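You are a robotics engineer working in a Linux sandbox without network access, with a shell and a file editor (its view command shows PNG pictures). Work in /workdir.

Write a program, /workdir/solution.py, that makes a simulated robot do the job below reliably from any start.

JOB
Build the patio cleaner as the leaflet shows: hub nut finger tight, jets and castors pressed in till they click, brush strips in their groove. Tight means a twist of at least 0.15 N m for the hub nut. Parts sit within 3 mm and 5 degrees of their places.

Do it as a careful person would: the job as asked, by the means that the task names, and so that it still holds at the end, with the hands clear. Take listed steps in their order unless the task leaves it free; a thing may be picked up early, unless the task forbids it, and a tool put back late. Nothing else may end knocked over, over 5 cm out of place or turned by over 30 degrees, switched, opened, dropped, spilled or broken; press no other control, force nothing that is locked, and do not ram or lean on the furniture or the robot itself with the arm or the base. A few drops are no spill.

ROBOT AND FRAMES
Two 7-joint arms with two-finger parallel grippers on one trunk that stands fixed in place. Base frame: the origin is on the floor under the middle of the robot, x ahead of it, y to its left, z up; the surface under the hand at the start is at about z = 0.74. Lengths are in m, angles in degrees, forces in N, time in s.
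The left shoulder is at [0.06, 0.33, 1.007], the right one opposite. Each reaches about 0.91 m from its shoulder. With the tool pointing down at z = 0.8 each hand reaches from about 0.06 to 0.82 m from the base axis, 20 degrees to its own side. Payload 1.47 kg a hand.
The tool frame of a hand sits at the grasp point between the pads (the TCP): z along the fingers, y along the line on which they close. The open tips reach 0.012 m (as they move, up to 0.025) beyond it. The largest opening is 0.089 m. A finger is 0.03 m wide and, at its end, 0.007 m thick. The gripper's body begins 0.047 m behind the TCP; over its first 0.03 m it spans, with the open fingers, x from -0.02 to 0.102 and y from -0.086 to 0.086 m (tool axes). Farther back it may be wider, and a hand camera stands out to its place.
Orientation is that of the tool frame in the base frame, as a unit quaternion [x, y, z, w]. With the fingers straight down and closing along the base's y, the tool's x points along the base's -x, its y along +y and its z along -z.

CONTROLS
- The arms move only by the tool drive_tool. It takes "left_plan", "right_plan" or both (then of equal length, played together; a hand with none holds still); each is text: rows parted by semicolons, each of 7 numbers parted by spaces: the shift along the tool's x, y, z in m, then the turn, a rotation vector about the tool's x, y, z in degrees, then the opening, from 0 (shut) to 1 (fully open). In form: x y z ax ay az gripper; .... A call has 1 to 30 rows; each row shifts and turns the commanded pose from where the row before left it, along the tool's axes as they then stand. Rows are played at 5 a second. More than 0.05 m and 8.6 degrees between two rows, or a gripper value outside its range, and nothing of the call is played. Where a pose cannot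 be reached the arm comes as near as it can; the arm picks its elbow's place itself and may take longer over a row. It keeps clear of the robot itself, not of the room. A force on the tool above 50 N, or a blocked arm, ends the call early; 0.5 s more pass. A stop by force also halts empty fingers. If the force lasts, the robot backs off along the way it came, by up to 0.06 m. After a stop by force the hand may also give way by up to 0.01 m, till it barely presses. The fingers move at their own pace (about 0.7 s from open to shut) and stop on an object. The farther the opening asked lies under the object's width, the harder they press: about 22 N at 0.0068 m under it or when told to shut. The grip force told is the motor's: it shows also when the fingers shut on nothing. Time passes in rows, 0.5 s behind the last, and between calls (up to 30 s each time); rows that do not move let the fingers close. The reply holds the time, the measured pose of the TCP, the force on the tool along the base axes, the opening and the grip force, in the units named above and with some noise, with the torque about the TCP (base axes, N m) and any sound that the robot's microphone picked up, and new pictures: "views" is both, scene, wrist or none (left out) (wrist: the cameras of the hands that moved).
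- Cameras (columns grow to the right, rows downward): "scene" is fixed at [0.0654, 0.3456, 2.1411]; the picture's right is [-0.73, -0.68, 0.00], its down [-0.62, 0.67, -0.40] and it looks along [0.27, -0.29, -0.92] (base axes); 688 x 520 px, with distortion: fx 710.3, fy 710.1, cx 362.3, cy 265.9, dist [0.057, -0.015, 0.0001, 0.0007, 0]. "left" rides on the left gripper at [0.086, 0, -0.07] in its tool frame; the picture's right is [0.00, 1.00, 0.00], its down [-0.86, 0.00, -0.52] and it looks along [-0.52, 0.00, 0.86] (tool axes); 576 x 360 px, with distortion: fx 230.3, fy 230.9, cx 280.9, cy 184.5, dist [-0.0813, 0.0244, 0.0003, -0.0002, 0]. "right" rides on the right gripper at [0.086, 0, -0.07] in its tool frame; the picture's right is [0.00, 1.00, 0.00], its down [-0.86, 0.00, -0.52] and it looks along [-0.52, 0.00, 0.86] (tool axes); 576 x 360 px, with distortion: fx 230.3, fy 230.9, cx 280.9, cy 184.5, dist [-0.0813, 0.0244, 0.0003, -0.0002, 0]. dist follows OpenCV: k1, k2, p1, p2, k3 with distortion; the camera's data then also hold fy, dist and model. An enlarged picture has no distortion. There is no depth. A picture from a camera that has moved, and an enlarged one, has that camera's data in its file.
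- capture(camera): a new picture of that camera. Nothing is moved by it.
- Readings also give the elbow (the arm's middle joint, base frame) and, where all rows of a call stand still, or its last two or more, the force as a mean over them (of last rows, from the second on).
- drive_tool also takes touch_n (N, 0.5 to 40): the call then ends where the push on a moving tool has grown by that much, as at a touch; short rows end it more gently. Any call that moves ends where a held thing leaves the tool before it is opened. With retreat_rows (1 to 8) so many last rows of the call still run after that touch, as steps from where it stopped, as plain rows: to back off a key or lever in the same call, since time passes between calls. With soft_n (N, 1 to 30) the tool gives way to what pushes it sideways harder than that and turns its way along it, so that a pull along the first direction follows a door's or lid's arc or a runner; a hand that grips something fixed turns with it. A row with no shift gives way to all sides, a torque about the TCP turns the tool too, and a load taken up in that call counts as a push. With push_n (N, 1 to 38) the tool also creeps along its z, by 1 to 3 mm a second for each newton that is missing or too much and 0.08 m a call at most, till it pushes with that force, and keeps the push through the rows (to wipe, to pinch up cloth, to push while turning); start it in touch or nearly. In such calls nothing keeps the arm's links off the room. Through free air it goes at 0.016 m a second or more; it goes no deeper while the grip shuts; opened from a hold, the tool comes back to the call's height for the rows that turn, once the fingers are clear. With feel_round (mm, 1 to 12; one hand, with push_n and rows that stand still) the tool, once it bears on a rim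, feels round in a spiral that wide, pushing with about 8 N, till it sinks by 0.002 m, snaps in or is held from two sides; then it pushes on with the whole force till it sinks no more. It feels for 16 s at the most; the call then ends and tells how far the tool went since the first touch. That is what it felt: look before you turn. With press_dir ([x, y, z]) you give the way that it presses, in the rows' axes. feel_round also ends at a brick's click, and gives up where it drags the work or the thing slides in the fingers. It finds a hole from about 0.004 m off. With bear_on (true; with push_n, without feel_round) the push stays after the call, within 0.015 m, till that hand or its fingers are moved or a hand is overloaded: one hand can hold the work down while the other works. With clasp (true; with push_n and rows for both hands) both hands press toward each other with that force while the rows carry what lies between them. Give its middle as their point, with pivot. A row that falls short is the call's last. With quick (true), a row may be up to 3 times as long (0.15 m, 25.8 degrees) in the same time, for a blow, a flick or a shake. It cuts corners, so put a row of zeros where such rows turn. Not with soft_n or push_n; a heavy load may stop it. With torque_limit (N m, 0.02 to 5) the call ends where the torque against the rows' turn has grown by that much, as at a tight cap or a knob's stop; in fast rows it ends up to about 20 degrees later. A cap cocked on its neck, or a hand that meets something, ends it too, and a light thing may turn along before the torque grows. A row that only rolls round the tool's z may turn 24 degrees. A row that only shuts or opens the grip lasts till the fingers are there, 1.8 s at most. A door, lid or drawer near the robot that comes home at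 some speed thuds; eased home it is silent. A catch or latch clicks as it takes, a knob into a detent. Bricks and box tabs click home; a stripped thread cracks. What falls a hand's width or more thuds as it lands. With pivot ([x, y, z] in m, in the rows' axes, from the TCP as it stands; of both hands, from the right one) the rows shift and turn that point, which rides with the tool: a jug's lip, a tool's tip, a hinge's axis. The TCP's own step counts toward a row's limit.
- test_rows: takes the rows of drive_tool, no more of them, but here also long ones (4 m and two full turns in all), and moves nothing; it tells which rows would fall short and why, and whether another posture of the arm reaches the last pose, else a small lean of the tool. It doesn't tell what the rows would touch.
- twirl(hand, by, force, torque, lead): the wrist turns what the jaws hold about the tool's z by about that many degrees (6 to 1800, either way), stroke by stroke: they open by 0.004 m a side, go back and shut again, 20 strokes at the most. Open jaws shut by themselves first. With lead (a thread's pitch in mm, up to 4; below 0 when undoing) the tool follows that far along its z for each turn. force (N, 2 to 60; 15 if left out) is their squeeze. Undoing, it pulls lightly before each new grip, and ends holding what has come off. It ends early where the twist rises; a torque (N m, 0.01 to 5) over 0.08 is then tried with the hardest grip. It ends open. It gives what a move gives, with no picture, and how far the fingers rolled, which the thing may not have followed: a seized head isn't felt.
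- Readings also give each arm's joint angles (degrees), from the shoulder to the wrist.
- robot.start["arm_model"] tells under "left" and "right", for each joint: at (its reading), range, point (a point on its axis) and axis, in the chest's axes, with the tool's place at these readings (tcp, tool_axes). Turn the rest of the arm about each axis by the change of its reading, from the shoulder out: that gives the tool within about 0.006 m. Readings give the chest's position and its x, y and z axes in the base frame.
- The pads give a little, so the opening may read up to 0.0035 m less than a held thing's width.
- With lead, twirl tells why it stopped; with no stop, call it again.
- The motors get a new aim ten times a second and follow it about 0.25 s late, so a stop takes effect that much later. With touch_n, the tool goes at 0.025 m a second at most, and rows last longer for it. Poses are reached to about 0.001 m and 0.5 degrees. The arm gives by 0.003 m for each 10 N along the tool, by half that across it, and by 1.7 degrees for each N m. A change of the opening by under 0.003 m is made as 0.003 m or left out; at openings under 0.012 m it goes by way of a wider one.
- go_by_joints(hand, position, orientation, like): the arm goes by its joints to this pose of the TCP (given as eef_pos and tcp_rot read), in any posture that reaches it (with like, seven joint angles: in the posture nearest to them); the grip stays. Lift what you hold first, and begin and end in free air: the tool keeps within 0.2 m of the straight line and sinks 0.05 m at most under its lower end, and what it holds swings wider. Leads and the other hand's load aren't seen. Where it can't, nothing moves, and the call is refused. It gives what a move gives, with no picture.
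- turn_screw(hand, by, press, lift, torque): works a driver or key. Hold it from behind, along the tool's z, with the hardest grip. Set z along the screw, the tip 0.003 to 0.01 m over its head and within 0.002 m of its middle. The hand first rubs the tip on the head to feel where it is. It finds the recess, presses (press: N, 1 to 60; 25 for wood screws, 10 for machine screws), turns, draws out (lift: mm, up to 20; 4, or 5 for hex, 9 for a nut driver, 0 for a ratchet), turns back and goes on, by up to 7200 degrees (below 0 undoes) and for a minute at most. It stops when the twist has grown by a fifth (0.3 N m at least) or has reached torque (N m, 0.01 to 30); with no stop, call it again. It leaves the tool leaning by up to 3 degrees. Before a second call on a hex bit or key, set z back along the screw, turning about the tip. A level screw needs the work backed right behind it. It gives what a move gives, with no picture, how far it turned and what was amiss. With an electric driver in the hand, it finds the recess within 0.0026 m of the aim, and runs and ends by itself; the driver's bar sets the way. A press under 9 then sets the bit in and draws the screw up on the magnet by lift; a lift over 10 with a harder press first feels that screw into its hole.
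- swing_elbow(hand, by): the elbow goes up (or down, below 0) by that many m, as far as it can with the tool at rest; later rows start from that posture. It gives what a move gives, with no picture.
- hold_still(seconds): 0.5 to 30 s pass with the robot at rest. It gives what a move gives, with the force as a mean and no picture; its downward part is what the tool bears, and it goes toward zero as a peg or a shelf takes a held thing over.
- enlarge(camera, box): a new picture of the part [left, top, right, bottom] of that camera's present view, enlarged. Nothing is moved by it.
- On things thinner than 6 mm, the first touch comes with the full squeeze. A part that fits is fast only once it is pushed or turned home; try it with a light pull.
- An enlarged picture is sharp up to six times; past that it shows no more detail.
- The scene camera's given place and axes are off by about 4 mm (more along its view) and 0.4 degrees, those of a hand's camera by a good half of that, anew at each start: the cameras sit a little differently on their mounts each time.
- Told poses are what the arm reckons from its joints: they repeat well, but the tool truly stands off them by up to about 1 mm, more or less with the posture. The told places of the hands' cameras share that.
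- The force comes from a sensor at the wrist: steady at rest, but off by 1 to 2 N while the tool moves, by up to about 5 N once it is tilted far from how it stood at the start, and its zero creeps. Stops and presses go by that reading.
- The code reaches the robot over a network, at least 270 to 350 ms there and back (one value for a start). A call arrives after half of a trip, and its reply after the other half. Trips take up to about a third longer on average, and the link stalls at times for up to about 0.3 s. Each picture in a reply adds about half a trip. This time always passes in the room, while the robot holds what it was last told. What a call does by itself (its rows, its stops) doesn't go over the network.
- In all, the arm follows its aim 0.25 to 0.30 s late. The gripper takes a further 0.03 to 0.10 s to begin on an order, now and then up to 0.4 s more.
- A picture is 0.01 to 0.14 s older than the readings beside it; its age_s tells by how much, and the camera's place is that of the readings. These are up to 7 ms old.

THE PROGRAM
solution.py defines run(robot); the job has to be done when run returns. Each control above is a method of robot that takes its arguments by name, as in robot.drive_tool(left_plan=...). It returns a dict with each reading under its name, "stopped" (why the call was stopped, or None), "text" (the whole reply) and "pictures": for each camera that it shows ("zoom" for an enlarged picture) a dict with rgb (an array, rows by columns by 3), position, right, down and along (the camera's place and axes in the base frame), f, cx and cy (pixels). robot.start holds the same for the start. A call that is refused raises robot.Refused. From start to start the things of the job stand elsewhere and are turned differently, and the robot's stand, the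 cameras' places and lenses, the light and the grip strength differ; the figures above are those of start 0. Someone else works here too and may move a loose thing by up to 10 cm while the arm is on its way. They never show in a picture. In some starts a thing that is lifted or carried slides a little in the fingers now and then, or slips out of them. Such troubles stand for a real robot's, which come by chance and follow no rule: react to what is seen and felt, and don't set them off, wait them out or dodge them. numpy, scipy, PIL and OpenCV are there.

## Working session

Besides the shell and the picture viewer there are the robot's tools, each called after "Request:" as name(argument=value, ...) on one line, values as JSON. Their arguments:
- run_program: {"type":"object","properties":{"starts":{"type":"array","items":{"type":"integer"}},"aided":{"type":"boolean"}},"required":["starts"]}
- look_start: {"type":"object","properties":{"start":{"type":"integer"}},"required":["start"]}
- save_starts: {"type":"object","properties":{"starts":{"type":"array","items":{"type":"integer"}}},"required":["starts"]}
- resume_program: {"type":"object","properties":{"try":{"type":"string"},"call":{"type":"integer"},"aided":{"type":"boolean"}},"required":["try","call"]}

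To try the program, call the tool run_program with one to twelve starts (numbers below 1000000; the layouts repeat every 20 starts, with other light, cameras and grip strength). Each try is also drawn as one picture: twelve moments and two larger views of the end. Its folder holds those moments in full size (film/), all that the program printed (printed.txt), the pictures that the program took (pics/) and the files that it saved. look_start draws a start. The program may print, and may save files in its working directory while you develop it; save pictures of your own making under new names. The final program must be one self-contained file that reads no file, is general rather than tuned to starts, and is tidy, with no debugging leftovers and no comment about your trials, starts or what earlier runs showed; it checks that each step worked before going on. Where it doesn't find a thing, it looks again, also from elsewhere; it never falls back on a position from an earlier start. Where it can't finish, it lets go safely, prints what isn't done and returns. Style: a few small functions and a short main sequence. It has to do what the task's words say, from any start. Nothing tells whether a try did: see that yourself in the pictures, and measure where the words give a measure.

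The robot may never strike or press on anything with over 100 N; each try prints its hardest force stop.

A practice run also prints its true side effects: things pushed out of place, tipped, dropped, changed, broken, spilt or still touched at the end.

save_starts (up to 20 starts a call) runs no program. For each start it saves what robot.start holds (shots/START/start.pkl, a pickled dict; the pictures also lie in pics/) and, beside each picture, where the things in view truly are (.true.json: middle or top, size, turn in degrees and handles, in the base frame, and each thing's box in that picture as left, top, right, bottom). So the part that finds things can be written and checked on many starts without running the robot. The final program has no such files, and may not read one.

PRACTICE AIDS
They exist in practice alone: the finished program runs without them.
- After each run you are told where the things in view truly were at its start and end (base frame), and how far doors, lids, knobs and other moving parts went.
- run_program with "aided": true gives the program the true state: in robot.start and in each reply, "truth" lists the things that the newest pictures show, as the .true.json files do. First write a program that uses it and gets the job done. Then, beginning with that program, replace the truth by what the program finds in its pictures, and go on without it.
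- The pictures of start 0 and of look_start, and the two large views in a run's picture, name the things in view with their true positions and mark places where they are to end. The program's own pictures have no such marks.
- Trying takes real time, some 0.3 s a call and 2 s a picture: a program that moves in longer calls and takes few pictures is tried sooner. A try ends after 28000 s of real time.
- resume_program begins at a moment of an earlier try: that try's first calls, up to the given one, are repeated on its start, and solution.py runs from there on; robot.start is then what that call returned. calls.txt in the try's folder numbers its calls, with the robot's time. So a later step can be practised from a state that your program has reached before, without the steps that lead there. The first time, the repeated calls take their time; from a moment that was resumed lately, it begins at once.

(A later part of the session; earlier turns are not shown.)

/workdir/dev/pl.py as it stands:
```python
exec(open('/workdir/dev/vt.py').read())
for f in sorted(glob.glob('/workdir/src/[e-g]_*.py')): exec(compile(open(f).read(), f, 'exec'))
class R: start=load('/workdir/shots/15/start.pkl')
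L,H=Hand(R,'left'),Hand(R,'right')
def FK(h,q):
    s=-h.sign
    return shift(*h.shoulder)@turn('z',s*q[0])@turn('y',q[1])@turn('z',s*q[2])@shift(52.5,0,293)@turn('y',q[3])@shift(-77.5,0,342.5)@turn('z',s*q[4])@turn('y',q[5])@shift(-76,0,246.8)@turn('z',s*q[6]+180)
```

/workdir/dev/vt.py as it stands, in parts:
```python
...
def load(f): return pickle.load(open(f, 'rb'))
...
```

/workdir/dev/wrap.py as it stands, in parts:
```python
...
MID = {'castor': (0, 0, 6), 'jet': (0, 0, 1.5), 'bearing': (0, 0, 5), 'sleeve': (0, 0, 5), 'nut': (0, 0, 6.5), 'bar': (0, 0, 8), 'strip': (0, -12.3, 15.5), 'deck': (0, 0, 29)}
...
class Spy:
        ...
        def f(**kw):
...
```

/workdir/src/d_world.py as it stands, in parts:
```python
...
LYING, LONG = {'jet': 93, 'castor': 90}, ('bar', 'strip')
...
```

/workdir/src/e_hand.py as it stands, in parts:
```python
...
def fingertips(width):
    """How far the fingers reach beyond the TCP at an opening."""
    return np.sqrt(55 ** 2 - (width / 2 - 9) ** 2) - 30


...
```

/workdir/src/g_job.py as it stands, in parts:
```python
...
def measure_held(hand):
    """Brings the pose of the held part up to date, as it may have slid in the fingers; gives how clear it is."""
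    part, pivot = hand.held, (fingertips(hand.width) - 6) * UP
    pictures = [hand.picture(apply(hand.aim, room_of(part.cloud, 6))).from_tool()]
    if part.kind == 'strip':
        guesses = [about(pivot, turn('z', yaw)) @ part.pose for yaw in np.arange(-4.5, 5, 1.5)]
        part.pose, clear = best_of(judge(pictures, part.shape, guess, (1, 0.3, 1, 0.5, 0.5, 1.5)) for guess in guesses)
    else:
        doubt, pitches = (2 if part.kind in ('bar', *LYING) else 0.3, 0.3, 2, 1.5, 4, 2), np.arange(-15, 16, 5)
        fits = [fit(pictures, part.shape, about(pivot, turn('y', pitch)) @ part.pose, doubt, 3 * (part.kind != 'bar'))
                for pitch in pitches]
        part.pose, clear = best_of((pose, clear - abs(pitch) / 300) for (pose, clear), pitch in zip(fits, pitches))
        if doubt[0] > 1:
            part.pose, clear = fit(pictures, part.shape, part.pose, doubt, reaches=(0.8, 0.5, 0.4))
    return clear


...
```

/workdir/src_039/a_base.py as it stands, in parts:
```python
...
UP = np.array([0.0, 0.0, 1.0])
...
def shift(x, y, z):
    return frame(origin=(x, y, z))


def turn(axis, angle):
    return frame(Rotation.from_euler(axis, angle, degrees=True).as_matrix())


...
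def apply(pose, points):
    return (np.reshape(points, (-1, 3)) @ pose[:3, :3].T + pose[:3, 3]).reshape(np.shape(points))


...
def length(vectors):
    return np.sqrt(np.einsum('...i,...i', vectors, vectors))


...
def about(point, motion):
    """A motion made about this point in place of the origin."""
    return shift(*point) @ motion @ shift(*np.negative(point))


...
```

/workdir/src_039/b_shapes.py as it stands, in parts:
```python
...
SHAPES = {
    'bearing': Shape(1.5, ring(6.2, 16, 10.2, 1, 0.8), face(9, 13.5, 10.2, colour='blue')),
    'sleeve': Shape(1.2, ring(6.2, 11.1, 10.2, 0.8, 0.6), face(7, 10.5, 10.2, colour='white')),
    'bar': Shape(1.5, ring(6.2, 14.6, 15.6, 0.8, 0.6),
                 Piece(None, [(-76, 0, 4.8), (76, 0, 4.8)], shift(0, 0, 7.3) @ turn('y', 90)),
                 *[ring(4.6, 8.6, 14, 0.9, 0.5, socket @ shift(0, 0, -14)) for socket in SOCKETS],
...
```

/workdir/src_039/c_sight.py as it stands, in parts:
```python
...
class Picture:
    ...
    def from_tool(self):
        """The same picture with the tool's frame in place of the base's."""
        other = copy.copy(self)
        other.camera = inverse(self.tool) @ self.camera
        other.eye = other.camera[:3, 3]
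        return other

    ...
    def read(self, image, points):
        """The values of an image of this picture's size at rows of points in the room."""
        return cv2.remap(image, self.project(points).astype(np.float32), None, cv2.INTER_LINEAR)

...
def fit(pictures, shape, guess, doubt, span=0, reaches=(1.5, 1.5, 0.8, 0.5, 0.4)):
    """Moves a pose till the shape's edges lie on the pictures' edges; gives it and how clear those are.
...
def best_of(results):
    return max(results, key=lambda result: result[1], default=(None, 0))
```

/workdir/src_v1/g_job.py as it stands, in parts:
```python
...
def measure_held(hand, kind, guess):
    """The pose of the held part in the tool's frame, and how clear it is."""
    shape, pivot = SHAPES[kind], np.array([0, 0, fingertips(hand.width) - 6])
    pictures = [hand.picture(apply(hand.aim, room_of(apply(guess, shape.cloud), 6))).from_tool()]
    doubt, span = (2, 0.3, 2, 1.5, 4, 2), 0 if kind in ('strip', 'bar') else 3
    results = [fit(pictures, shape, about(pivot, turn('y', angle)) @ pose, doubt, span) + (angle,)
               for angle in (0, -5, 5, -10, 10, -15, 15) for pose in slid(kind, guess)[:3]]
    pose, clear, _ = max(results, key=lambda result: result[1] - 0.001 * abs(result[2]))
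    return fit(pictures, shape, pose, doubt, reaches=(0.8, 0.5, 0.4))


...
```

```bash
cd /workdir; sed -n 75,166p src/c_sight.py; grep -h measure_held runs/03[3459]_start*/log.txt | awk '{for(i=1;i<=NF;i++) if($i ~ /^q[0-9]/){q=substr($i,2)}; k=$6; n[k]++; if(q<0.55) lo[k]++} END{for(k in n) print k,n[k],lo[k]+0}'; grep -E "measure_held|lower_in|TIPP" runs/039_start99/log.txt | grep -B3 -A6 -E "castor.*q0\.[2-5]" | cut -c1-200
```

```text
        strength = np.maximum(length(across * nx + down * ny) - 0.7 * length(across * ny - down * nx), 0)
        return strength / (strength + 0.04)


def probe_edges(picture, shape, pose, offsets):
    """For each edge point: how a change of pose shifts it sideways, and the contrast at sideways offsets."""
    points, directions = shape.edges(apply(inverse(pose), picture.eye))
    points, directions = apply(pose, points), directions @ pose[:3, :3].T
    inside = picture.shows(points)
    if not inside.any():
        return np.zeros((1, 6)), np.zeros((1, len(offsets)))
    points, directions, pixels = points[inside], directions[inside], picture.project(points[inside])
    across = unit(np.cross(directions, points - picture.eye))
    normals = unit(picture.project(points + 0.1 * directions) - pixels)[:, ::-1] * [1, -1]
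    strides = normals * ((picture.project(points + across) - pixels) * normals).sum(1, keepdims=True)
    return (np.c_[across, np.radians(np.cross(points - pose[:3, 3], across))],
            picture.contrast(pixels[:, None] + strides[:, None] * offsets[:, None], normals))


def probe_all(pictures, shape, pose, offsets):
    return map(np.vstack, zip(*[probe_edges(picture, shape, pose, offsets) for picture in pictures]))


def snap(pictures, shape, pose, span):
    """The pose, shifted by up to the span each way to where most edges agree."""
    slopes, clear = probe_all(pictures, shape, pose, np.linspace(-2, 2, 97) * span)
    steps = np.mgrid[-24:25:4, -24:25:4, -24:25:4].reshape(3, -1).T
    columns = np.rint(48 + steps @ slopes[:, :3].T).astype(int)
    agreement = ndimage.maximum_filter1d(clear, 3, 1)[np.arange(len(clear)), columns].mean(1)
    return shift(*steps[np.argmax(agreement - 0.001 * length(steps))] * span / 24) @ pose


def fit(pictures, shape, guess, doubt, span=0, reaches=(1.5, 1.5, 0.8, 0.5, 0.4)):
    """Moves a pose till the shape's edges lie on the pictures' edges; gives it and how clear those are.

    The doubt about the guess is (mm, degrees), or six such figures for the base's axes.
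    """
    pose = snap(pictures, shape, guess, span) if span else guess
    stiffness = 1 / np.repeat(doubt, 6 // len(doubt)) ** 2
    for reach in reaches:
        offsets = np.linspace(-2, 2, 33) * reach
        slopes, clear = probe_all(pictures, shape, pose, offsets)
        clear *= (clear == ndimage.maximum_filter1d(clear, 3, 1)) * np.exp(-0.5 * (offsets / reach) ** 2)
        gaps, clear, noise, step = offsets[clear.argmax(1)], clear.max(1), 0.1 + 0.3 * reach, np.zeros(6)
        for tolerance in (4 * noise, 2 * noise, noise, noise):
            agreement = clear / (1 + ((gaps - slopes @ step) / tolerance) ** 2)
            weights = agreement * 60 * len(pictures) / len(gaps) / noise ** 2
            step = np.linalg.solve(slopes.T * weights @ slopes + np.diag(stiffness),
                                   slopes.T @ (weights * gaps) - stiffness * difference(guess, pose))
        pose = stepped(pose, step)
    return pose, shape.gain * clear.mean()


def colour_match(picture, shape, pose, steps, stride=1):
    """For each step from a pose: how much painted face shows its colour, and how much is in view."""
    eye = apply(inverse(pose), picture.eye - steps[:, :3].mean(0))
    match, area, turns = np.zeros(len(steps)), np.full(len(steps), 1e-9), np.radians(steps[:, 3:])
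    for colour, points, normals in shape.paints:
        seen = np.flatnonzero(((eye - points) * normals).sum(1) > 0)[::stride]
        seen = seen[shape.seen(points[seen], eye)]
        if len(seen):
            arms, normals, toward = (v[seen] @ pose[:3, :3].T for v in (points, normals, unit(eye - points)))
            weights = np.maximum((normals * toward).sum(1) + turns @ np.cross(normals, toward).T, 0)
            swings = (turns @ np.cross(np.eye(3)[:, None], arms).reshape(3, -1)).reshape(len(steps), -1, 3)
            moved = pose[:3, 3] + steps[:, None, :3] + arms + swings
            match += (weights * picture.read(picture.colours[colour], moved)).sum(1)
            area += weights.sum(1)
    return match, area


def settle(pictures, shape, guess, doubt):
    """Moves a pose by trial till the shape's paint covers most of its colours in the pictures."""
    pose, doubt = guess, np.repeat(doubt, 6 // len(doubt))
    for size in (1, 0.8, 0.6, 0.4, 0.3, 0.2):
        steps = TRIALS * doubt * size
        match, area = np.sum([colour_match(picture, shape, pose, steps) for picture in pictures], 0)
        gain = (match - 0.45 * area) / area.mean() - 0.01 * (((difference(guess, pose) + steps) / doubt) ** 2).sum(1)
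        pose = stepped(pose, steps[np.argsort(gain)[-12:]].mean(0))
    return pose


def judge(pictures, shape, guess, doubt, **options):
    """Like fit, but rated by edges, by colours and by how much of the shape is in the pictures."""
    pose, clear = fit(pictures, shape, guess, doubt, **options)
    match, area = np.sum([colour_match(p, shape, pose, np.zeros((1, 6))) for p in pictures], 0)
    shown = np.mean([picture.shows(apply(pose, shape.cloud[::9])) for picture in pictures])
    return pose, clear * ramp(match[0] / area[0], -0.2, 0.75) * np.sqrt(shown)


def best_of(results):
    return max(results, key=lambda result: result[1], default=(None, 0))

castor 362 3
strip 202 202
nut 52 6
jet 163 2
bearing 56 21
bar 48 2
sleeve 48 46
1053.4 measure_held z98 #375 [0s] castor [391 -85 828] err [-1.1  0.7 -0. ] tilt 1/3 yaw 175.6/-128.0 q0.69 slide [-0.9  0.3  1.5 -0.1 -0.6  0.3]
1058.1 lower_in z98 #377 [0s] True off [0. 0. 0.]
1058.1 measure_held z99 #378 [0s] castor [390 -89 801] err [-0.3  0.4 -0.8] tilt 0/2 yaw 175.7/-127.0 q0.63 slide [ 0.2 -0.1 -0.2  0.1  0.1 -0.2]
1135.2 measure_held z107 #417 [0s] castor [407 107 828] err [ 2.5  3.6 10.3] tilt 12/1 yaw 25.5/-63.0 q0.49 slide [  2.9  -0.3   0.2  -0.6 -12.5  -0.2]
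1139.4 measure_held z109 #420 [0s] castor [406 105 824] err [1.6 3.1 7.6] tilt 4/12 yaw 25.6/-63.0 q0.53 slide [ 1.  -0.   3.7  0.3 -4.3  0.2]
1153.8 lower_in z110 #425 [0s] False off [ 0.7 -0.6 13.9]
1158.4 measure_held z111 #428 [0s] castor [595  86 824] err [0.7 1.4 5.5] tilt 1/13 yaw 10.0/-78.0 q0.54 slide [-2.6  0.5  2.   0.9 -0.   0.5]
1170.3 lower_in z112 #433 [0s] False off [ 0.1 -0.5 10.1]
1174.6 measure_held z113 #436 [0s] castor [595  88 822] err [-0.2  0.5 -0.1] tilt 10/8 yaw 25.3/-62.0 q0.65 slide [-2.4  0.2  4.4 -1.2 10.3 -0.3]
1178.5 measure_held z115 #439 [0s] castor [596  86 826] err [-0.9  0.  -1.1] tilt 1/2 yaw 25.0/-63.0 q0.68 slide [-1.3 -0.1  0.9  0.2 -1.2  0.1]
1184.2 lower_in z116 #442 [0s] True off [0. 0. 0.]
1184.2 measure_held z117 #443 [0s] castor [597  89 802] err [-0.1  0.8 -0.1] tilt 2/1 yaw 25.6/-63.0 q0.70 slide [ 1.3  0.2 -0.7 -0.8  1.4 -0.2]
1335.9 measure_held z129 #511 [0s] castor [405 102 827] err [ 0.2 -0.  -0.2] tilt 3/3 yaw -4.7/96.0 q0.70 slide [-1.   0.4  2.  -0.  -2.9  0.1]
```

```bash
cd /workdir; export OMP_NUM_THREADS=1; cat > dev/t_mh.py <<'E'
exec(open('/workdir/dev/pt.py').read().split("if __name__")[0])
def mh(pictures,kind,pose,width,spans):
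    shape,pivot=SHAPES[kind],(fingertips(width)-6)*UP
    doubt=(2 if kind in ('bar',*LYING) else 0.3,0.3,2,1.5,4,2)
    trials=list(itertools.product(np.arange(-15,16,5),spans))
    fits=[fit(pictures,shape,about(pivot,turn('y',pitch))@pose,doubt,span) for pitch,span in trials]
    pose,clear=best_of((p,c-(abs(pitch)+2*span)/300) for (p,c),(pitch,span) in zip(fits,trials))
    if doubt[0]>1: pose,clear=fit(pictures,shape,pose,doubt,reaches=(0.8,0.5,0.4))
    return pose,clear
def one(f):
    cv2.setNumThreads(1); st=load(f); kind=st['kind']
    if kind in('strip','bar'): return
    p=zp(f.split('/')[-2],int(f[-7:-4])); T=[t for t in p.truth or [] if kind in t['name']]
    if not T: return
    tool=p.tool; pics=[p.from_tool()]; out=[]
    for off in (0,7):
      for spans in ((3,),(3,10)):
        pose,c=mh(pics,kind,shift(0,0,-off)@st['guess'],st['width'],spans); m=apply(tool@pose,MID[kind]); t=min(T,key=lambda t:length(np.array(t['centre'])*1000-m))
        out.append((length(np.array(t['centre'])*1000-m),c))
    return f.split('runs/')[1],kind,np.array(out)
with Pool(2) as P: R=[r for r in P.map(one,sorted(glob.glob('/workdir/runs/03[59]_start*/held*.pkl'))) if r]
for k in ('bearing','sleeve','nut','jet','castor'):
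    E=np.array([r[2][:,0] for r in R if r[1]==k]); print(k,len(E),np.median(E,0).round(1),(E>3.2).sum(0))
for r in R:
    if abs(r[2][0,0]-r[2][1,0])>1: print(r[0],r[1],r[2][:2].round(2).tolist())
E
time python3 dev/t_mh.py
```

```text
bearing 26 [0.9 0.9 1.  1. ] [0 0 1 0]
sleeve 24 [0.8 0.8 0.8 0.8] [0 0 0 0]
nut 24 [1.1 1.1 1.2 1.1] [0 0 1 0]
jet 99 [1.2 1.2 1.8 1.3] [ 3  3 24  5]
castor 205 [1.2 1.2 1.5 1.2] [ 6  5 40 19]
039_start81/held116.pkl castor [[5.68, 0.58], [2.2, 0.7]]
039_start99/held107.pkl castor [[11.19, 0.49], [7.14, 0.57]]
real	4m3.386s
user	7m49.361s
sys	0m3.537s
```

```bash
cd /workdir; export OMP_NUM_THREADS=1; python3 - <<'E'
p='src/g_job.py'; s=open(p).read()
old=s[s.index("        doubt, pitches = (2 if"):s.index("        if doubt[0] > 1:")]
new='''        doubt = (2 if part.kind in ('bar', *LYING) else 0.3, 0.3, 2, 1.5, 4, 2)
        slips = np.array(list(itertools.product(range(-15, 16, 5), (0,) if part.kind == 'bar' else (3, 9))))
        fits = [fit(pictures, part.shape, about(pivot, turn('y', pitch)) @ part.pose, doubt, far) for pitch, far in slips]
        part.pose, clear = fits[np.argmax([clear for _, clear in fits] - np.abs(slips) @ (1, 2) / 300)]
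'''
s=s.replace(old,new)
s=s.replace("doubt, far) for pitch, far in slips]","doubt, span)\n                for pitch, span in slips]")
open(p,'w').write(s)
E
sed -n '/^def measure_held/,/return clear/p' src/g_job.py; awk 'length>120' src/*.py; dev/mk.sh src/[a-g]_*.py dev/wrap.py dev/trace.py
```

```text
def measure_held(hand):
    """Brings the pose of the held part up to date, as it may have slid in the fingers; gives how clear it is."""
    part, pivot = hand.held, (fingertips(hand.width) - 6) * UP
    pictures = [hand.picture(apply(hand.aim, room_of(part.cloud, 6))).from_tool()]
    if part.kind == 'strip':
        guesses = [about(pivot, turn('z', yaw)) @ part.pose for yaw in np.arange(-4.5, 5, 1.5)]
        part.pose, clear = best_of(judge(pictures, part.shape, guess, (1, 0.3, 1, 0.5, 0.5, 1.5)) for guess in guesses)
    else:
        doubt = (2 if part.kind in ('bar', *LYING) else 0.3, 0.3, 2, 1.5, 4, 2)
        slips = np.array(list(itertools.product(range(-15, 16, 5), (0,) if part.kind == 'bar' else (3, 9))))
        fits = [fit(pictures, part.shape, about(pivot, turn('y', pitch)) @ part.pose, doubt, span)
                for pitch, span in slips]
        part.pose, clear = fits[np.argmax([clear for _, clear in fits] - np.abs(slips) @ (1, 2) / 300)]
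        if doubt[0] > 1:
            part.pose, clear = fit(pictures, part.shape, part.pose, doubt, reaches=(0.8, 0.5, 0.4))
    return clear
```

Request:
run_program(starts=[82,86,87,89,91,93,98,27,31,34,72,77], aided=true)

```text
start 82: the program ran to its end; ended at 1658 s after 632 calls; force stops 0; side effects: none; picture: runs/041_start82/film.png
truly, at the start (base frame, m): ball bearing middle [0.266, -0.238, 0.754], turned 106.0 degrees; nylon sleeve middle [0.32, -0.27, 0.755], turned -90.0 degrees; spray bar middle [0.382, -0.319, 0.758], turned 80.0 degrees; brush strip middle [0.324, 0.228, 0.766], turned -85.0 degrees; brush strip middle [0.396, 0.19, 0.766], turned -90.0 degrees; brush strip middle [0.467, 0.226, 0.766], turned 93.0 degrees; brush strip middle [0.552, 0.247, 0.766], turned -71.0 degrees; hub nut middle [0.292, -0.384, 0.757], turned -113.0 degrees; water jet middle [0.447, -0.255, 0.764], turned -90.0 degrees; water jet middle [0.563, -0.309, 0.759], turned -155.0 degrees; ball castor middle [0.604, -0.224, 0.753], turned -62.0 degrees; ball castor middle [0.479, -0.217, 0.764], turned -123.0 degrees; ball castor middle [0.45, -0.403, 0.764], turned 86.0 degrees; ball castor middle [0.509, -0.411, 0.763], turned 158.0 degrees; cleaner deck middle [0.445, -0.05, 0.779], turned -90.0 degrees; cleaner job board middle [0.425, -0.05, 0.754], turned -90.0 degrees
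truly, at the end (base frame, m): ball bearing middle [0.444, -0.051, 0.765], turned -107.0 degrees; nylon sleeve middle [0.444, -0.05, 0.775], turned -71.0 degrees; spray bar middle [0.444, -0.05, 0.788], turned 88.0 degrees; brush strip middle [0.445, 0.048, 0.8], turned 0.0 degrees; brush strip middle [0.346, -0.049, 0.8], turned 89.0 degrees; brush strip middle [0.444, -0.149, 0.8], turned 180.0 degrees; brush strip middle [0.543, -0.051, 0.8], turned -91.0 degrees; hub nut middle [0.444, -0.05, 0.804], turned -67.0 degrees; water jet middle [0.447, 0.033, 0.798], turned -61.0 degrees; water jet middle [0.442, -0.133, 0.798], turned 107.0 degrees; ball castor middle [0.541, 0.045, 0.799], turned 50.0 degrees; ball castor middle [0.349, 0.047, 0.799], turned -13.0 degrees; ball castor middle [0.54, -0.147, 0.799], turned -78.0 degrees; ball castor middle [0.347, -0.146, 0.799], turned -101.0 degrees

start 86: the program ran to its end; ended at 1772 s after 714 calls; force stops 0; side effects: none; picture: runs/041_start86/film.png
truly, at the start (base frame, m): ball bearing middle [0.312, -0.204, 0.752], turned -156.0 degrees; nylon sleeve middle [0.528, -0.268, 0.755], turned 23.0 degrees; spray bar middle [0.427, -0.25, 0.758], turned -90.0 degrees; brush strip middle [0.336, 0.274, 0.766], turned 74.0 degrees; brush strip middle [0.445, 0.24, 0.766], turned -90.0 degrees; brush strip middle [0.507, 0.24, 0.766], turned -90.0 degrees; brush strip middle [0.594, 0.282, 0.766], turned 95.0 degrees; hub nut middle [0.37, -0.25, 0.757], turned -76.0 degrees; water jet middle [0.624, -0.165, 0.759], turned 87.0 degrees; water jet middle [0.352, -0.045, 0.759], turned -84.0 degrees; ball castor middle [0.534, -0.169, 0.764], turned -176.0 degrees; ball castor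 middle [0.647, -0.226, 0.753], turned -179.0 degrees; ball castor middle [0.617, -0.342, 0.764], turned -64.0 degrees; ball castor middle [0.344, -0.33, 0.763], turned -130.0 degrees; cleaner deck middle [0.495, 0.0, 0.779], turned -90.0 degrees; cleaner job board middle [0.475, 0.0, 0.754], turned -90.0 degrees
truly, at the end (base frame, m): ball bearing middle [0.494, 0.001, 0.765], turned 178.0 degrees; nylon sleeve middle [0.494, 0.001, 0.775], turned 64.0 degrees; spray bar middle [0.494, 0.001, 0.788], turned -95.0 degrees; brush strip middle [0.592, -0.007, 0.8], turned -94.0 degrees; brush strip middle [0.502, 0.099, 0.8], turned -4.0 degrees; brush strip middle [0.486, -0.098, 0.8], turned 175.0 degrees; brush strip middle [0.396, 0.009, 0.8], turned 85.0 degrees; hub nut middle [0.494, 0.0, 0.804], turned -66.0 degrees; water jet middle [0.487, -0.082, 0.798], turned 95.0 degrees; water jet middle [0.502, 0.083, 0.798], turned -5.0 degrees; ball castor middle [0.406, 0.104, 0.799], turned 73.0 degrees; ball castor middle [0.391, -0.088, 0.799], turned -94.0 degrees; ball castor middle [0.598, 0.088, 0.799], turned 29.0 degrees; ball castor middle [0.582, -0.103, 0.799], turned -106.0 degrees

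start 87: the program ran to its end; ended at 1556 s after 635 calls; force stops 0; side effects: none; picture: runs/041_start87/film.png
truly, at the start (base frame, m): ball bearing middle [0.42, -0.115, 0.755], turned -90.0 degrees; nylon sleeve middle [0.439, -0.271, 0.755], turned -1.0 degrees; spray bar middle [0.477, -0.2, 0.758], turned -90.0 degrees; brush strip middle [0.389, 0.3, 0.764], turned 124.0 degrees; brush strip middle [0.495, 0.29, 0.766], turned -90.0 degrees; brush strip middle [0.557, 0.29, 0.766], turned -90.0 degrees; brush strip middle [0.618, 0.369, 0.766], turned 95.0 degrees; hub nut middle [0.39, -0.166, 0.757], turned 53.0 degrees; water jet middle [0.67, -0.134, 0.759], turned 42.0 degrees; water jet middle [0.538, -0.24, 0.759], turned -163.0 degrees; ball castor middle [0.704, -0.001, 0.753], turned -7.0 degrees; ball castor middle [0.518, -0.108, 0.764], turned 177.0 degrees; ball castor middle [0.667, -0.203, 0.763], turned -152.0 degrees; ball castor middle [0.669, -0.282, 0.763], turned -176.0 degrees; cleaner deck middle [0.545, 0.05, 0.779], turned -90.0 degrees; cleaner job board middle [0.525, 0.05, 0.754], turned -90.0 degrees
truly, at the end (base frame, m): ball bearing middle [0.543, 0.051, 0.765], turned -92.0 degrees; nylon sleeve middle [0.543, 0.051, 0.775], turned 32.0 degrees; spray bar middle [0.543, 0.051, 0.788], turned -92.0 degrees; brush strip middle [0.543, -0.048, 0.8], turned 180.0 degrees; brush strip middle [0.544, 0.149, 0.8], turned 0.0 degrees; brush strip middle [0.642, 0.05, 0.8], turned -91.0 degrees; brush strip middle [0.445, 0.053, 0.8], turned 89.0 degrees; hub nut middle [0.543, 0.051, 0.804], turned 76.0 degrees; water jet middle [0.546, 0.134, 0.798], turned -82.0 degrees; water jet middle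 [0.541, -0.032, 0.798], turned -79.0 degrees; ball castor middle [0.448, 0.148, 0.799], turned 168.0 degrees; ball castor middle [0.446, -0.044, 0.799], turned -25.0 degrees; ball castor middle [0.64, 0.146, 0.799], turned 45.0 degrees; ball castor middle [0.638, -0.047, 0.799], turned -104.0 degrees

start 89: the program ran to its end; ended at 1629 s after 666 calls; force stops 0; side effects: none; picture: runs/041_start89/film.png
truly, at the start (base frame, m): ball bearing middle [0.327, -0.01, 0.755], turned 31.0 degrees; nylon sleeve middle [0.338, -0.149, 0.755], turned 141.0 degrees; spray bar middle [0.427, -0.15, 0.758], turned -90.0 degrees; brush strip middle [0.383, 0.34, 0.766], turned -90.0 degrees; brush strip middle [0.445, 0.34, 0.766], turned -90.0 degrees; brush strip middle [0.507, 0.368, 0.766], turned 89.0 degrees; brush strip middle [0.605, 0.398, 0.766], turned -43.0 degrees; hub nut middle [0.342, 0.078, 0.757], turned 91.0 degrees; water jet middle [0.649, 0.009, 0.749], turned -160.0 degrees; water jet middle [0.536, -0.163, 0.759], turned 131.0 degrees; ball castor middle [0.493, -0.065, 0.764], turned -33.0 degrees; ball castor middle [0.669, -0.111, 0.753], turned 7.0 degrees; ball castor middle [0.374, -0.214, 0.764], turned 7.0 degrees; ball castor middle [0.537, -0.218, 0.764], turned 158.0 degrees; cleaner deck middle [0.495, 0.1, 0.779], turned -90.0 degrees; cleaner job board middle [0.475, 0.1, 0.754], turned -90.0 degrees
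truly, at the end (base frame, m): ball bearing middle [0.494, 0.101, 0.765], turned 51.0 degrees; nylon sleeve middle [0.494, 0.101, 0.775], turned 140.0 degrees; spray bar middle [0.494, 0.101, 0.788], turned -100.0 degrees; brush strip middle [0.476, 0.005, 0.8], turned 169.0 degrees; brush strip middle [0.397, 0.121, 0.8], turned 79.0 degrees; brush strip middle [0.513, 0.198, 0.8], turned -11.0 degrees; brush strip middle [0.591, 0.083, 0.8], turned -101.0 degrees; hub nut middle [0.494, 0.101, 0.804], turned 78.0 degrees; water jet middle [0.48, 0.019, 0.798], turned -94.0 degrees; water jet middle [0.508, 0.183, 0.798], turned -34.0 degrees; ball castor middle [0.607, 0.178, 0.799], turned 26.0 degrees; ball castor middle [0.418, 0.214, 0.799], turned -113.0 degrees; ball castor middle [0.57, -0.011, 0.799], turned -108.0 degrees; ball castor middle [0.381, 0.025, 0.799], turned -87.0 degrees

start 91: the program ran to its end; ended at 1636 s after 682 calls; force stops 0; side effects: none; picture: runs/041_start91/film.png
truly, at the start (base frame, m): ball bearing middle [0.396, -0.173, 0.755], turned 64.0 degrees; nylon sleeve middle [0.543, -0.311, 0.755], turned -149.0 degrees; spray bar middle [0.477, -0.25, 0.758], turned -90.0 degrees; brush strip middle [0.434, 0.24, 0.766], turned -90.0 degrees; brush strip middle [0.477, 0.282, 0.766], turned 90.0 degrees; brush strip middle [0.558, 0.24, 0.766], turned -90.0 degrees; brush strip middle [0.61, 0.285, 0.766], turned 88.0 degrees; hub nut middle [0.395, -0.326, 0.757], turned 28.0 degrees; water jet middle [0.689, 0.019, 0.749], turned -155.0 degrees; water jet middle [0.382, -0.004, 0.759], turned 179.0 degrees; ball castor middle [0.735, -0.163, 0.753], turned 141.0 degrees; ball castor middle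 [0.673, -0.171, 0.764], turned -93.0 degrees; ball castor middle [0.391, -0.223, 0.763], turned 101.0 degrees; ball castor middle [0.802, -0.286, 0.753], turned 5.0 degrees; cleaner deck middle [0.545, 0.0, 0.779], turned -90.0 degrees; cleaner job board middle [0.525, 0.0, 0.754], turned -90.0 degrees
truly, at the end (base frame, m): ball bearing middle [0.544, 0.0, 0.765], turned 46.0 degrees; spray bar middle [0.544, 0.0, 0.788], turned -95.0 degrees; brush strip middle [0.538, -0.098, 0.8], turned 176.0 degrees; brush strip middle [0.551, 0.098, 0.8], turned -4.0 degrees; brush strip middle [0.446, 0.007, 0.8], turned 86.0 degrees; brush strip middle [0.643, -0.006, 0.8], turned -94.0 degrees; hub nut middle [0.544, 0.0, 0.804], turned 55.0 degrees; water jet middle [0.551, 0.083, 0.798], turned 151.0 degrees; water jet middle [0.537, -0.082, 0.798], turned -109.0 degrees; ball castor middle [0.646, 0.09, 0.799], turned -16.0 degrees; ball castor middle [0.442, -0.09, 0.799], turned -177.0 degrees; ball castor middle [0.634, -0.102, 0.799], turned -76.0 degrees; ball castor middle [0.454, 0.102, 0.799], turned -38.0 degrees

start 93: the program ran to its end; ended at 1544 s after 642 calls; force stops 0; side effects: none; picture: runs/041_start93/film.png
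truly, at the start (base frame, m): ball bearing middle [0.353, -0.153, 0.755], turned -31.0 degrees; nylon sleeve middle [0.519, -0.303, 0.755], turned 9.0 degrees; spray bar middle [0.427, -0.25, 0.758], turned -90.0 degrees; brush strip middle [0.384, 0.24, 0.766], turned -90.0 degrees; brush strip middle [0.446, 0.24, 0.766], turned -90.0 degrees; brush strip middle [0.508, 0.24, 0.766], turned -90.0 degrees; brush strip middle [0.595, 0.335, 0.766], turned -113.0 degrees; hub nut middle [0.341, -0.042, 0.757], turned -77.0 degrees; water jet middle [0.502, -0.146, 0.759], turned 24.0 degrees; water jet middle [0.349, -0.354, 0.759], turned -110.0 degrees; ball castor middle [0.656, -0.18, 0.753], turned -13.0 degrees; ball castor middle [0.614, -0.23, 0.764], turned -170.0 degrees; ball castor middle [0.468, -0.348, 0.764], turned 156.0 degrees; ball castor middle [0.613, -0.322, 0.763], turned 174.0 degrees; cleaner deck middle [0.495, 0.0, 0.779], turned -90.0 degrees; blue t-shirt middle [0.726, -0.517, 0.79], its own corners (two of the hem, then the upper outer ends) [[0.769, -0.418, 0.746], [0.75, -0.45, 0.745], [0.686, -0.42, 0.774], [0.701, -0.42, 0.748]], the middle of its top edge [0.705, -0.575, 0.822], 12% lying open
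truly, at the end (base frame, m): ball bearing middle [0.493, -0.002, 0.765], turned -53.0 degrees; nylon sleeve middle [0.493, -0.002, 0.775], turned 95.0 degrees; spray bar middle [0.493, -0.002, 0.788], turned -95.0 degrees; brush strip middle [0.503, 0.096, 0.8], turned -5.0 degrees; brush strip middle [0.592, -0.012, 0.8], turned -96.0 degrees; brush strip middle [0.396, 0.008, 0.8], turned 84.0 degrees; brush strip middle [0.483, -0.101, 0.8], turned 174.0 degrees; hub nut middle [0.493, -0.002, 0.804], turned -86.0 degrees; water jet middle [0.486, -0.085, 0.798], turned 59.0 degrees; water jet middle [0.501, 0.08, 0.798], turned -82.0 degrees; ball castor middle [0.579, -0.108, 0.799], turned 6.0 degrees; ball castor middle [0.388, -0.088, 0.799], turned -64.0 degrees; ball castor middle [0.599, 0.084, 0.799], turned 40.0 degrees; ball castor middle [0.407, 0.103, 0.799], turned 74.0 degrees

start 98: the program ran to its end; ended at 1973 s after 793 calls; force stops 0; side effects: none; picture: runs/041_start98/film.png
truly, at the start (base frame, m): ball bearing middle [0.37, -0.265, 0.755], turned -90.0 degrees; nylon sleeve middle [0.481, -0.447, 0.755], turned 90.0 degrees; spray bar middle [0.427, -0.35, 0.758], turned -90.0 degrees; brush strip middle [0.383, 0.14, 0.766], turned -90.0 degrees; brush strip middle [0.445, 0.14, 0.766], turned -90.0 degrees; brush strip middle [0.507, 0.14, 0.766], turned -90.0 degrees; brush strip middle [0.605, 0.178, 0.766], turned -66.0 degrees; hub nut middle [0.34, -0.419, 0.757], turned -143.0 degrees; water jet middle [0.652, -0.317, 0.749], turned 171.0 degrees; water jet middle [0.476, -0.408, 0.759], turned -57.0 degrees; ball castor middle [0.517, -0.264, 0.764], turned 47.0 degrees; ball castor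 middle [0.662, -0.29, 0.753], turned -59.0 degrees; ball castor middle [0.532, -0.45, 0.764], turned 173.0 degrees; ball castor middle [0.607, -0.433, 0.763], turned 149.0 degrees; cleaner deck middle [0.495, -0.1, 0.779], turned -90.0 degrees; cleaner job board middle [0.475, -0.1, 0.754], turned -90.0 degrees
truly, at the end (base frame, m): ball bearing middle [0.496, -0.102, 0.765], turned -71.0 degrees; nylon sleeve middle [0.496, -0.101, 0.775], turned -156.0 degrees; spray bar middle [0.496, -0.101, 0.788], turned 92.0 degrees; brush strip middle [0.5, -0.2, 0.8], turned -178.0 degrees; brush strip middle [0.595, -0.099, 0.8], turned -88.0 degrees; brush strip middle [0.494, -0.003, 0.8], turned 1.0 degrees; brush strip middle [0.398, -0.105, 0.8], turned 92.0 degrees; hub nut middle [0.496, -0.102, 0.804], turned -92.0 degrees; water jet middle [0.499, -0.184, 0.798], turned -95.0 degrees; water jet middle [0.493, -0.018, 0.798], turned -149.0 degrees; ball castor middle [0.397, -0.008, 0.799], turned 105.0 degrees; ball castor middle [0.403, -0.2, 0.799], turned 166.0 degrees; ball castor middle [0.595, -0.195, 0.799], turned -77.0 degrees; ball castor middle [0.59, -0.003, 0.799], turned -2.0 degrees

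start 27: the program ran to its end; ended at 1673 s after 671 calls; force stops 0; side effects: none; picture: runs/041_start27/film.png
truly, at the start (base frame, m): ball bearing middle [0.42, -0.115, 0.755], turned -90.0 degrees; nylon sleeve middle [0.439, -0.271, 0.755], turned -1.0 degrees; spray bar middle [0.477, -0.2, 0.758], turned -90.0 degrees; brush strip middle [0.389, 0.3, 0.764], turned 124.0 degrees; brush strip middle [0.495, 0.29, 0.766], turned -90.0 degrees; brush strip middle [0.557, 0.29, 0.766], turned -90.0 degrees; brush strip middle [0.618, 0.369, 0.766], turned 95.0 degrees; hub nut middle [0.39, -0.166, 0.757], turned 53.0 degrees; water jet middle [0.67, -0.134, 0.759], turned 42.0 degrees; water jet middle [0.538, -0.24, 0.759], turned -163.0 degrees; ball castor middle [0.704, -0.001, 0.753], turned -7.0 degrees; ball castor middle [0.518, -0.108, 0.764], turned 177.0 degrees; ball castor middle [0.667, -0.203, 0.763], turned -152.0 degrees; ball castor middle [0.669, -0.282, 0.763], turned -176.0 degrees; cleaner deck middle [0.545, 0.05, 0.779], turned -90.0 degrees; cleaner job board middle [0.525, 0.05, 0.754], turned -90.0 degrees
truly, at the end (base frame, m): ball bearing middle [0.543, 0.052, 0.765], turned -93.0 degrees; spray bar middle [0.543, 0.052, 0.788], turned -90.0 degrees; brush strip middle [0.544, -0.047, 0.8], turned -180.0 degrees; brush strip middle [0.543, 0.15, 0.8], turned 0.0 degrees; brush strip middle [0.642, 0.052, 0.8], turned -90.0 degrees; brush strip middle [0.445, 0.052, 0.8], turned 89.0 degrees; hub nut middle [0.543, 0.052, 0.804], turned 73.0 degrees; water jet middle [0.544, 0.135, 0.798], turned -77.0 degrees; water jet middle [0.543, -0.031, 0.798], turned -81.0 degrees; ball castor middle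 [0.447, 0.148, 0.799], turned 169.0 degrees; ball castor middle [0.447, -0.044, 0.799], turned -27.0 degrees; ball castor middle [0.64, -0.045, 0.799], turned -86.0 degrees; ball castor middle [0.64, 0.148, 0.799], turned 66.0 degrees

start 31: the program ran to its end; ended at 1734 s after 714 calls; force stops 0; side effects: none; picture: runs/041_start31/film.png
truly, at the start (base frame, m): ball bearing middle [0.396, -0.173, 0.755], turned 64.0 degrees; nylon sleeve middle [0.543, -0.311, 0.755], turned -149.0 degrees; spray bar middle [0.477, -0.25, 0.758], turned -90.0 degrees; brush strip middle [0.433, 0.24, 0.766], turned -90.0 degrees; brush strip middle [0.477, 0.282, 0.766], turned 90.0 degrees; brush strip middle [0.557, 0.24, 0.766], turned -90.0 degrees; brush strip middle [0.61, 0.285, 0.766], turned 88.0 degrees; hub nut middle [0.395, -0.326, 0.757], turned 29.0 degrees; water jet middle [0.689, 0.019, 0.749], turned -155.0 degrees; water jet middle [0.382, -0.003, 0.759], turned 179.0 degrees; ball castor middle [0.735, -0.163, 0.753], turned 141.0 degrees; ball castor middle [0.673, -0.171, 0.764], turned -93.0 degrees; ball castor middle [0.391, -0.223, 0.763], turned 101.0 degrees; ball castor middle [0.802, -0.285, 0.753], turned 5.0 degrees; cleaner deck middle [0.545, 0.0, 0.779], turned -90.0 degrees; cleaner job board middle [0.525, 0.0, 0.754], turned -90.0 degrees
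truly, at the end (base frame, m): ball bearing middle [0.544, 0.001, 0.765], turned 32.0 degrees; nylon sleeve middle [0.544, 0.001, 0.775], turned 176.0 degrees; spray bar middle [0.544, 0.002, 0.788], turned -92.0 degrees; brush strip middle [0.539, -0.098, 0.8], turned 178.0 degrees; brush strip middle [0.547, 0.1, 0.8], turned -2.0 degrees; brush strip middle [0.643, -0.002, 0.8], turned -92.0 degrees; brush strip middle [0.445, 0.005, 0.8], turned 88.0 degrees; hub nut middle [0.544, 0.001, 0.804], turned 78.0 degrees; water jet middle [0.547, 0.085, 0.798], turned -78.0 degrees; water jet middle [0.541, -0.081, 0.798], turned 66.0 degrees; ball castor middle [0.451, 0.101, 0.799], turned -28.0 degrees; ball castor middle [0.444, -0.092, 0.799], turned -175.0 degrees; ball castor middle [0.636, -0.098, 0.799], turned -89.0 degrees; ball castor middle [0.643, 0.094, 0.799], turned -118.0 degrees

start 34: the program ran to its end; ended at 1610 s after 674 calls; force stops 0; side effects: none; picture: runs/041_start34/film.png
truly, at the start (base frame, m): ball bearing middle [0.313, -0.129, 0.752], turned 51.0 degrees; nylon sleeve middle [0.525, -0.254, 0.755], turned 107.0 degrees; spray bar middle [0.427, -0.2, 0.758], turned -90.0 degrees; brush strip middle [0.383, 0.29, 0.766], turned -90.0 degrees; brush strip middle [0.445, 0.29, 0.766], turned -90.0 degrees; brush strip middle [0.551, 0.37, 0.766], turned -85.0 degrees; brush strip middle [0.624, 0.299, 0.766], turned -99.0 degrees; hub nut middle [0.371, -0.307, 0.757], turned 131.0 degrees; water jet middle [0.605, -0.117, 0.759], turned 23.0 degrees; water jet middle [0.467, -0.257, 0.759], turned -65.0 degrees; ball castor middle [0.48, -0.102, 0.764], turned 157.0 degrees; ball castor middle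 [0.534, -0.113, 0.764], turned -134.0 degrees; ball castor middle [0.645, -0.295, 0.754], turned -41.0 degrees; ball castor middle [0.534, -0.298, 0.764], turned 151.0 degrees; cleaner deck middle [0.495, 0.05, 0.779], turned -90.0 degrees; cleaner job board middle [0.475, 0.05, 0.754], turned -90.0 degrees
truly, at the end (base frame, m): ball bearing middle [0.494, 0.048, 0.765], turned -90.0 degrees; nylon sleeve middle [0.494, 0.048, 0.775], turned -179.0 degrees; spray bar middle [0.494, 0.048, 0.788], turned -92.0 degrees; brush strip middle [0.493, -0.051, 0.8], turned 180.0 degrees; brush strip middle [0.592, 0.048, 0.8], turned -90.0 degrees; brush strip middle [0.493, 0.147, 0.8], turned 0.0 degrees; brush strip middle [0.395, 0.048, 0.8], turned 90.0 degrees; hub nut middle [0.493, 0.048, 0.804], turned -180.0 degrees; water jet middle [0.497, 0.131, 0.798], turned -169.0 degrees; water jet middle [0.49, -0.035, 0.798], turned 90.0 degrees; ball castor middle [0.589, -0.048, 0.799], turned -62.0 degrees; ball castor middle [0.59, 0.144, 0.799], turned 93.0 degrees; ball castor middle [0.397, -0.048, 0.799], turned -132.0 degrees; ball castor middle [0.398, 0.145, 0.799], turned 168.0 degrees

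start 72: the program ran to its end; ended at 1917 s after 787 calls; force stops 0; side effects: none; picture: runs/041_start72/film.png
truly, at the start (base frame, m): ball bearing middle [0.273, -0.264, 0.755], turned -13.0 degrees; nylon sleeve middle [0.372, -0.232, 0.755], turned 166.0 degrees; spray bar middle [0.289, -0.396, 0.758], turned 83.0 degrees; brush strip middle [0.321, 0.199, 0.766], turned 101.0 degrees; brush strip middle [0.395, 0.19, 0.766], turned -90.0 degrees; brush strip middle [0.457, 0.19, 0.766], turned -90.0 degrees; brush strip middle [0.58, 0.271, 0.763], turned -123.0 degrees; hub nut middle [0.453, -0.355, 0.757], turned -103.0 degrees; water jet middle [0.48, -0.286, 0.759], turned -49.0 degrees; water jet middle [0.569, -0.316, 0.759], turned -74.0 degrees; ball castor middle [0.482, -0.217, 0.764], turned -1.0 degrees; ball castor middle [0.631, -0.174, 0.753], turned -159.0 degrees; ball castor middle [0.395, -0.326, 0.763], turned 78.0 degrees; ball castor middle [0.366, -0.275, 0.764], turned 166.0 degrees; cleaner deck middle [0.445, -0.05, 0.779], turned -90.0 degrees; cleaner job board middle [0.425, -0.05, 0.754], turned -90.0 degrees
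truly, at the end (base frame, m): ball bearing middle [0.445, -0.052, 0.765], turned 3.0 degrees; nylon sleeve middle [0.444, -0.052, 0.775], turned 141.0 degrees; spray bar middle [0.444, -0.052, 0.788], turned -91.0 degrees; brush strip middle [0.345, -0.054, 0.8], turned 92.0 degrees; brush strip middle [0.448, -0.15, 0.8], turned -178.0 degrees; brush strip middle [0.442, 0.046, 0.8], turned 1.0 degrees; brush strip middle [0.543, -0.048, 0.8], turned -88.0 degrees; hub nut middle [0.444, -0.052, 0.804], turned 25.0 degrees; water jet middle [0.445, 0.031, 0.798], turned -76.0 degrees; water jet middle [0.444, -0.135, 0.798], turned -41.0 degrees; ball castor middle [0.543, -0.145, 0.799], turned -68.0 degrees; ball castor middle [0.346, 0.042, 0.799], turned 46.0 degrees; ball castor middle [0.538, 0.047, 0.799], turned 54.0 degrees; ball castor middle [0.351, -0.15, 0.799], turned 160.0 degrees

start 77: the program ran to its end; ended at 1604 s after 671 calls; force stops 0; side effects: none; picture: runs/041_start77/film.png
truly, at the start (base frame, m): ball bearing middle [0.365, -0.15, 0.753], turned -23.0 degrees; nylon sleeve middle [0.578, -0.266, 0.755], turned 62.0 degrees; spray bar middle [0.483, -0.25, 0.758], turned 100.0 degrees; brush strip middle [0.396, 0.292, 0.766], turned -150.0 degrees; brush strip middle [0.495, 0.29, 0.766], turned -90.0 degrees; brush strip middle [0.557, 0.29, 0.766], turned -90.0 degrees; brush strip middle [0.66, 0.322, 0.766], turned 60.0 degrees; hub nut middle [0.417, -0.265, 0.757], turned 79.0 degrees; water jet middle [0.669, -0.186, 0.759], turned -51.0 degrees; water jet middle [0.592, -0.196, 0.759], turned -164.0 degrees; ball castor middle [0.582, -0.1, 0.764], turned -5.0 degrees; ball castor middle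 [0.703, -0.136, 0.753], turned 28.0 degrees; ball castor middle [0.715, -0.311, 0.753], turned 6.0 degrees; ball castor middle [0.715, -0.262, 0.753], turned -4.0 degrees; cleaner deck middle [0.545, 0.05, 0.779], turned -90.0 degrees; cleaner job board middle [0.525, 0.05, 0.754], turned -90.0 degrees
truly, at the end (base frame, m): ball bearing middle [0.544, 0.051, 0.765], turned 83.0 degrees; nylon sleeve middle [0.544, 0.051, 0.775], turned 83.0 degrees; spray bar middle [0.544, 0.051, 0.788], turned 82.0 degrees; brush strip middle [0.531, -0.047, 0.8], turned 173.0 degrees; brush strip middle [0.642, 0.039, 0.8], turned -97.0 degrees; brush strip middle [0.447, 0.063, 0.8], turned 83.0 degrees; brush strip middle [0.557, 0.149, 0.8], turned -7.0 degrees; hub nut middle [0.544, 0.051, 0.804], turned 101.0 degrees; water jet middle [0.556, 0.133, 0.798], turned -86.0 degrees; water jet middle [0.532, -0.031, 0.798], turned 93.0 degrees; ball castor middle [0.628, -0.056, 0.799], turned -114.0 degrees; ball castor middle [0.461, 0.158, 0.799], turned -94.0 degrees; ball castor middle [0.651, 0.134, 0.799], turned -66.0 degrees; ball castor middle [0.437, -0.033, 0.799], turned -75.0 degrees
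```

```bash
cd /workdir; python3 dev/sum.py 041 | cut -c1-260; cat runs/041_start*/printed.txt | head; grep -c -E "REFUSED|SHORT" runs/041_start*/log.txt | grep -v ':0'; grep -h -B3 -A1 -E "lower_in" runs/041_start*/log.txt | grep -A4 -E "measure_held.*jet" | grep -E "lower_in" | awk '{print $6,$7,$8,$9,$10,$11,$12}' | head -40 | paste -sd'|'
```

```text
27: bea | sle | bar | nut | jet relay. | jet | cas | cas | cas relay. | cas relay. | str | str | str | str ['END 1672s']
31: bea | sle | bar | nut | jet NOPLAN@579 SHOVE@596 none@607 relay. | jet thud@833 short@833 LOST@833. | cas relay. | cas relay. | cas | cas follow_deckF@1400. | str | str | str | str ['END 1733s']
34: bea | sle | bar | nut | jet relay pickfail@650. | jet relay. | cas relay. | cas | cas | cas relay. | str | str | str | str ['END 1609s']
72: bea | sle | bar | nut | jet relay pickfail@640 relay. | jet relay. | cas relay. | cas relay short@1160 LOST@1160 relay. | cas relay. | cas | str lower_stripF@1649 f. | str REFUSED@1744. | str | str ['END 1916s']
77: bea | sle | bar | nut | jet relay. | jet relay. | cas | cas | cas relay. | cas | str | str | str | str ['END 1603s']
82: bea | sle | bar | nut | jet | jet relay. | cas relay. | cas | cas | cas relay. | str | str | str | str lower_stripF@1585 f. ['END 1657s']
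86: bea | sle | bar | nut | jet relay. | jet relay. | cas relay. | cas | cas relay. | cas | str | str | str pickfail@1638. | str ['END 1771s']
87: bea | sle | bar | nut | jet relay. | jet | cas | cas | cas | cas | str | str | str pickfail@1383. | str lower_stripF@1496. ['END 1555s']
89: bea | sle | bar | nut | jet relay. | jet NOPLAN@720 SHOVE@735 relay relay. | cas | cas | cas | cas | str | str | str | str ['END 1628s']
91: bea | sle | bar | nut | jet relay short@593 LOST@593 relay. | jet | cas | cas follow_deckF@979 follow_deckF@1001. | cas none@1067 relay. | cas relay. | str | str | str | str ['END 1635s']
93: bea | sle | bar | nut | jet | jet | cas relay short@760 LOST@760. | cas relay. | cas | cas relay short@1170 LOST@1170 follow_deckF@1216. | str | str | str | str ['END 1543s']
98: bea | sle | bar | nut short@369 LOST@369. | jet relay. | jet NOPLAN@785 relay relay pickfail@865 relay REFUSED@981. | cas | cas | cas pickfail@1273. | cas relay short@1446 LOST@1446 relay short@1490 LOST@1490. | str | str | str. lower_stripF@1863. | str ['
runs/041_start31/log.txt:1
runs/041_start72/log.txt:2
runs/041_start91/log.txt:1
runs/041_start93/log.txt:2
runs/041_start98/log.txt:4
True off [ 0. 0. -4.] |True off [ 0. 0. -4.] |True off [ 0. 0. -4.] |True off [ 0. 0. -4.] |True off [ 0. 0. -4.] |True off [ 0. 0. -4.] |True off [ 0. 0. -4.] |True off [ 0. 0. -4.] |True off [ 0. 0. -4.] |True off [ 0. 0. -4.] |True off [ 0. 0. -4.] |True off [ 0. 0. -4.] |True off [ 0. 0. -4.] |True off [ 0. 0. -4.] 
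```

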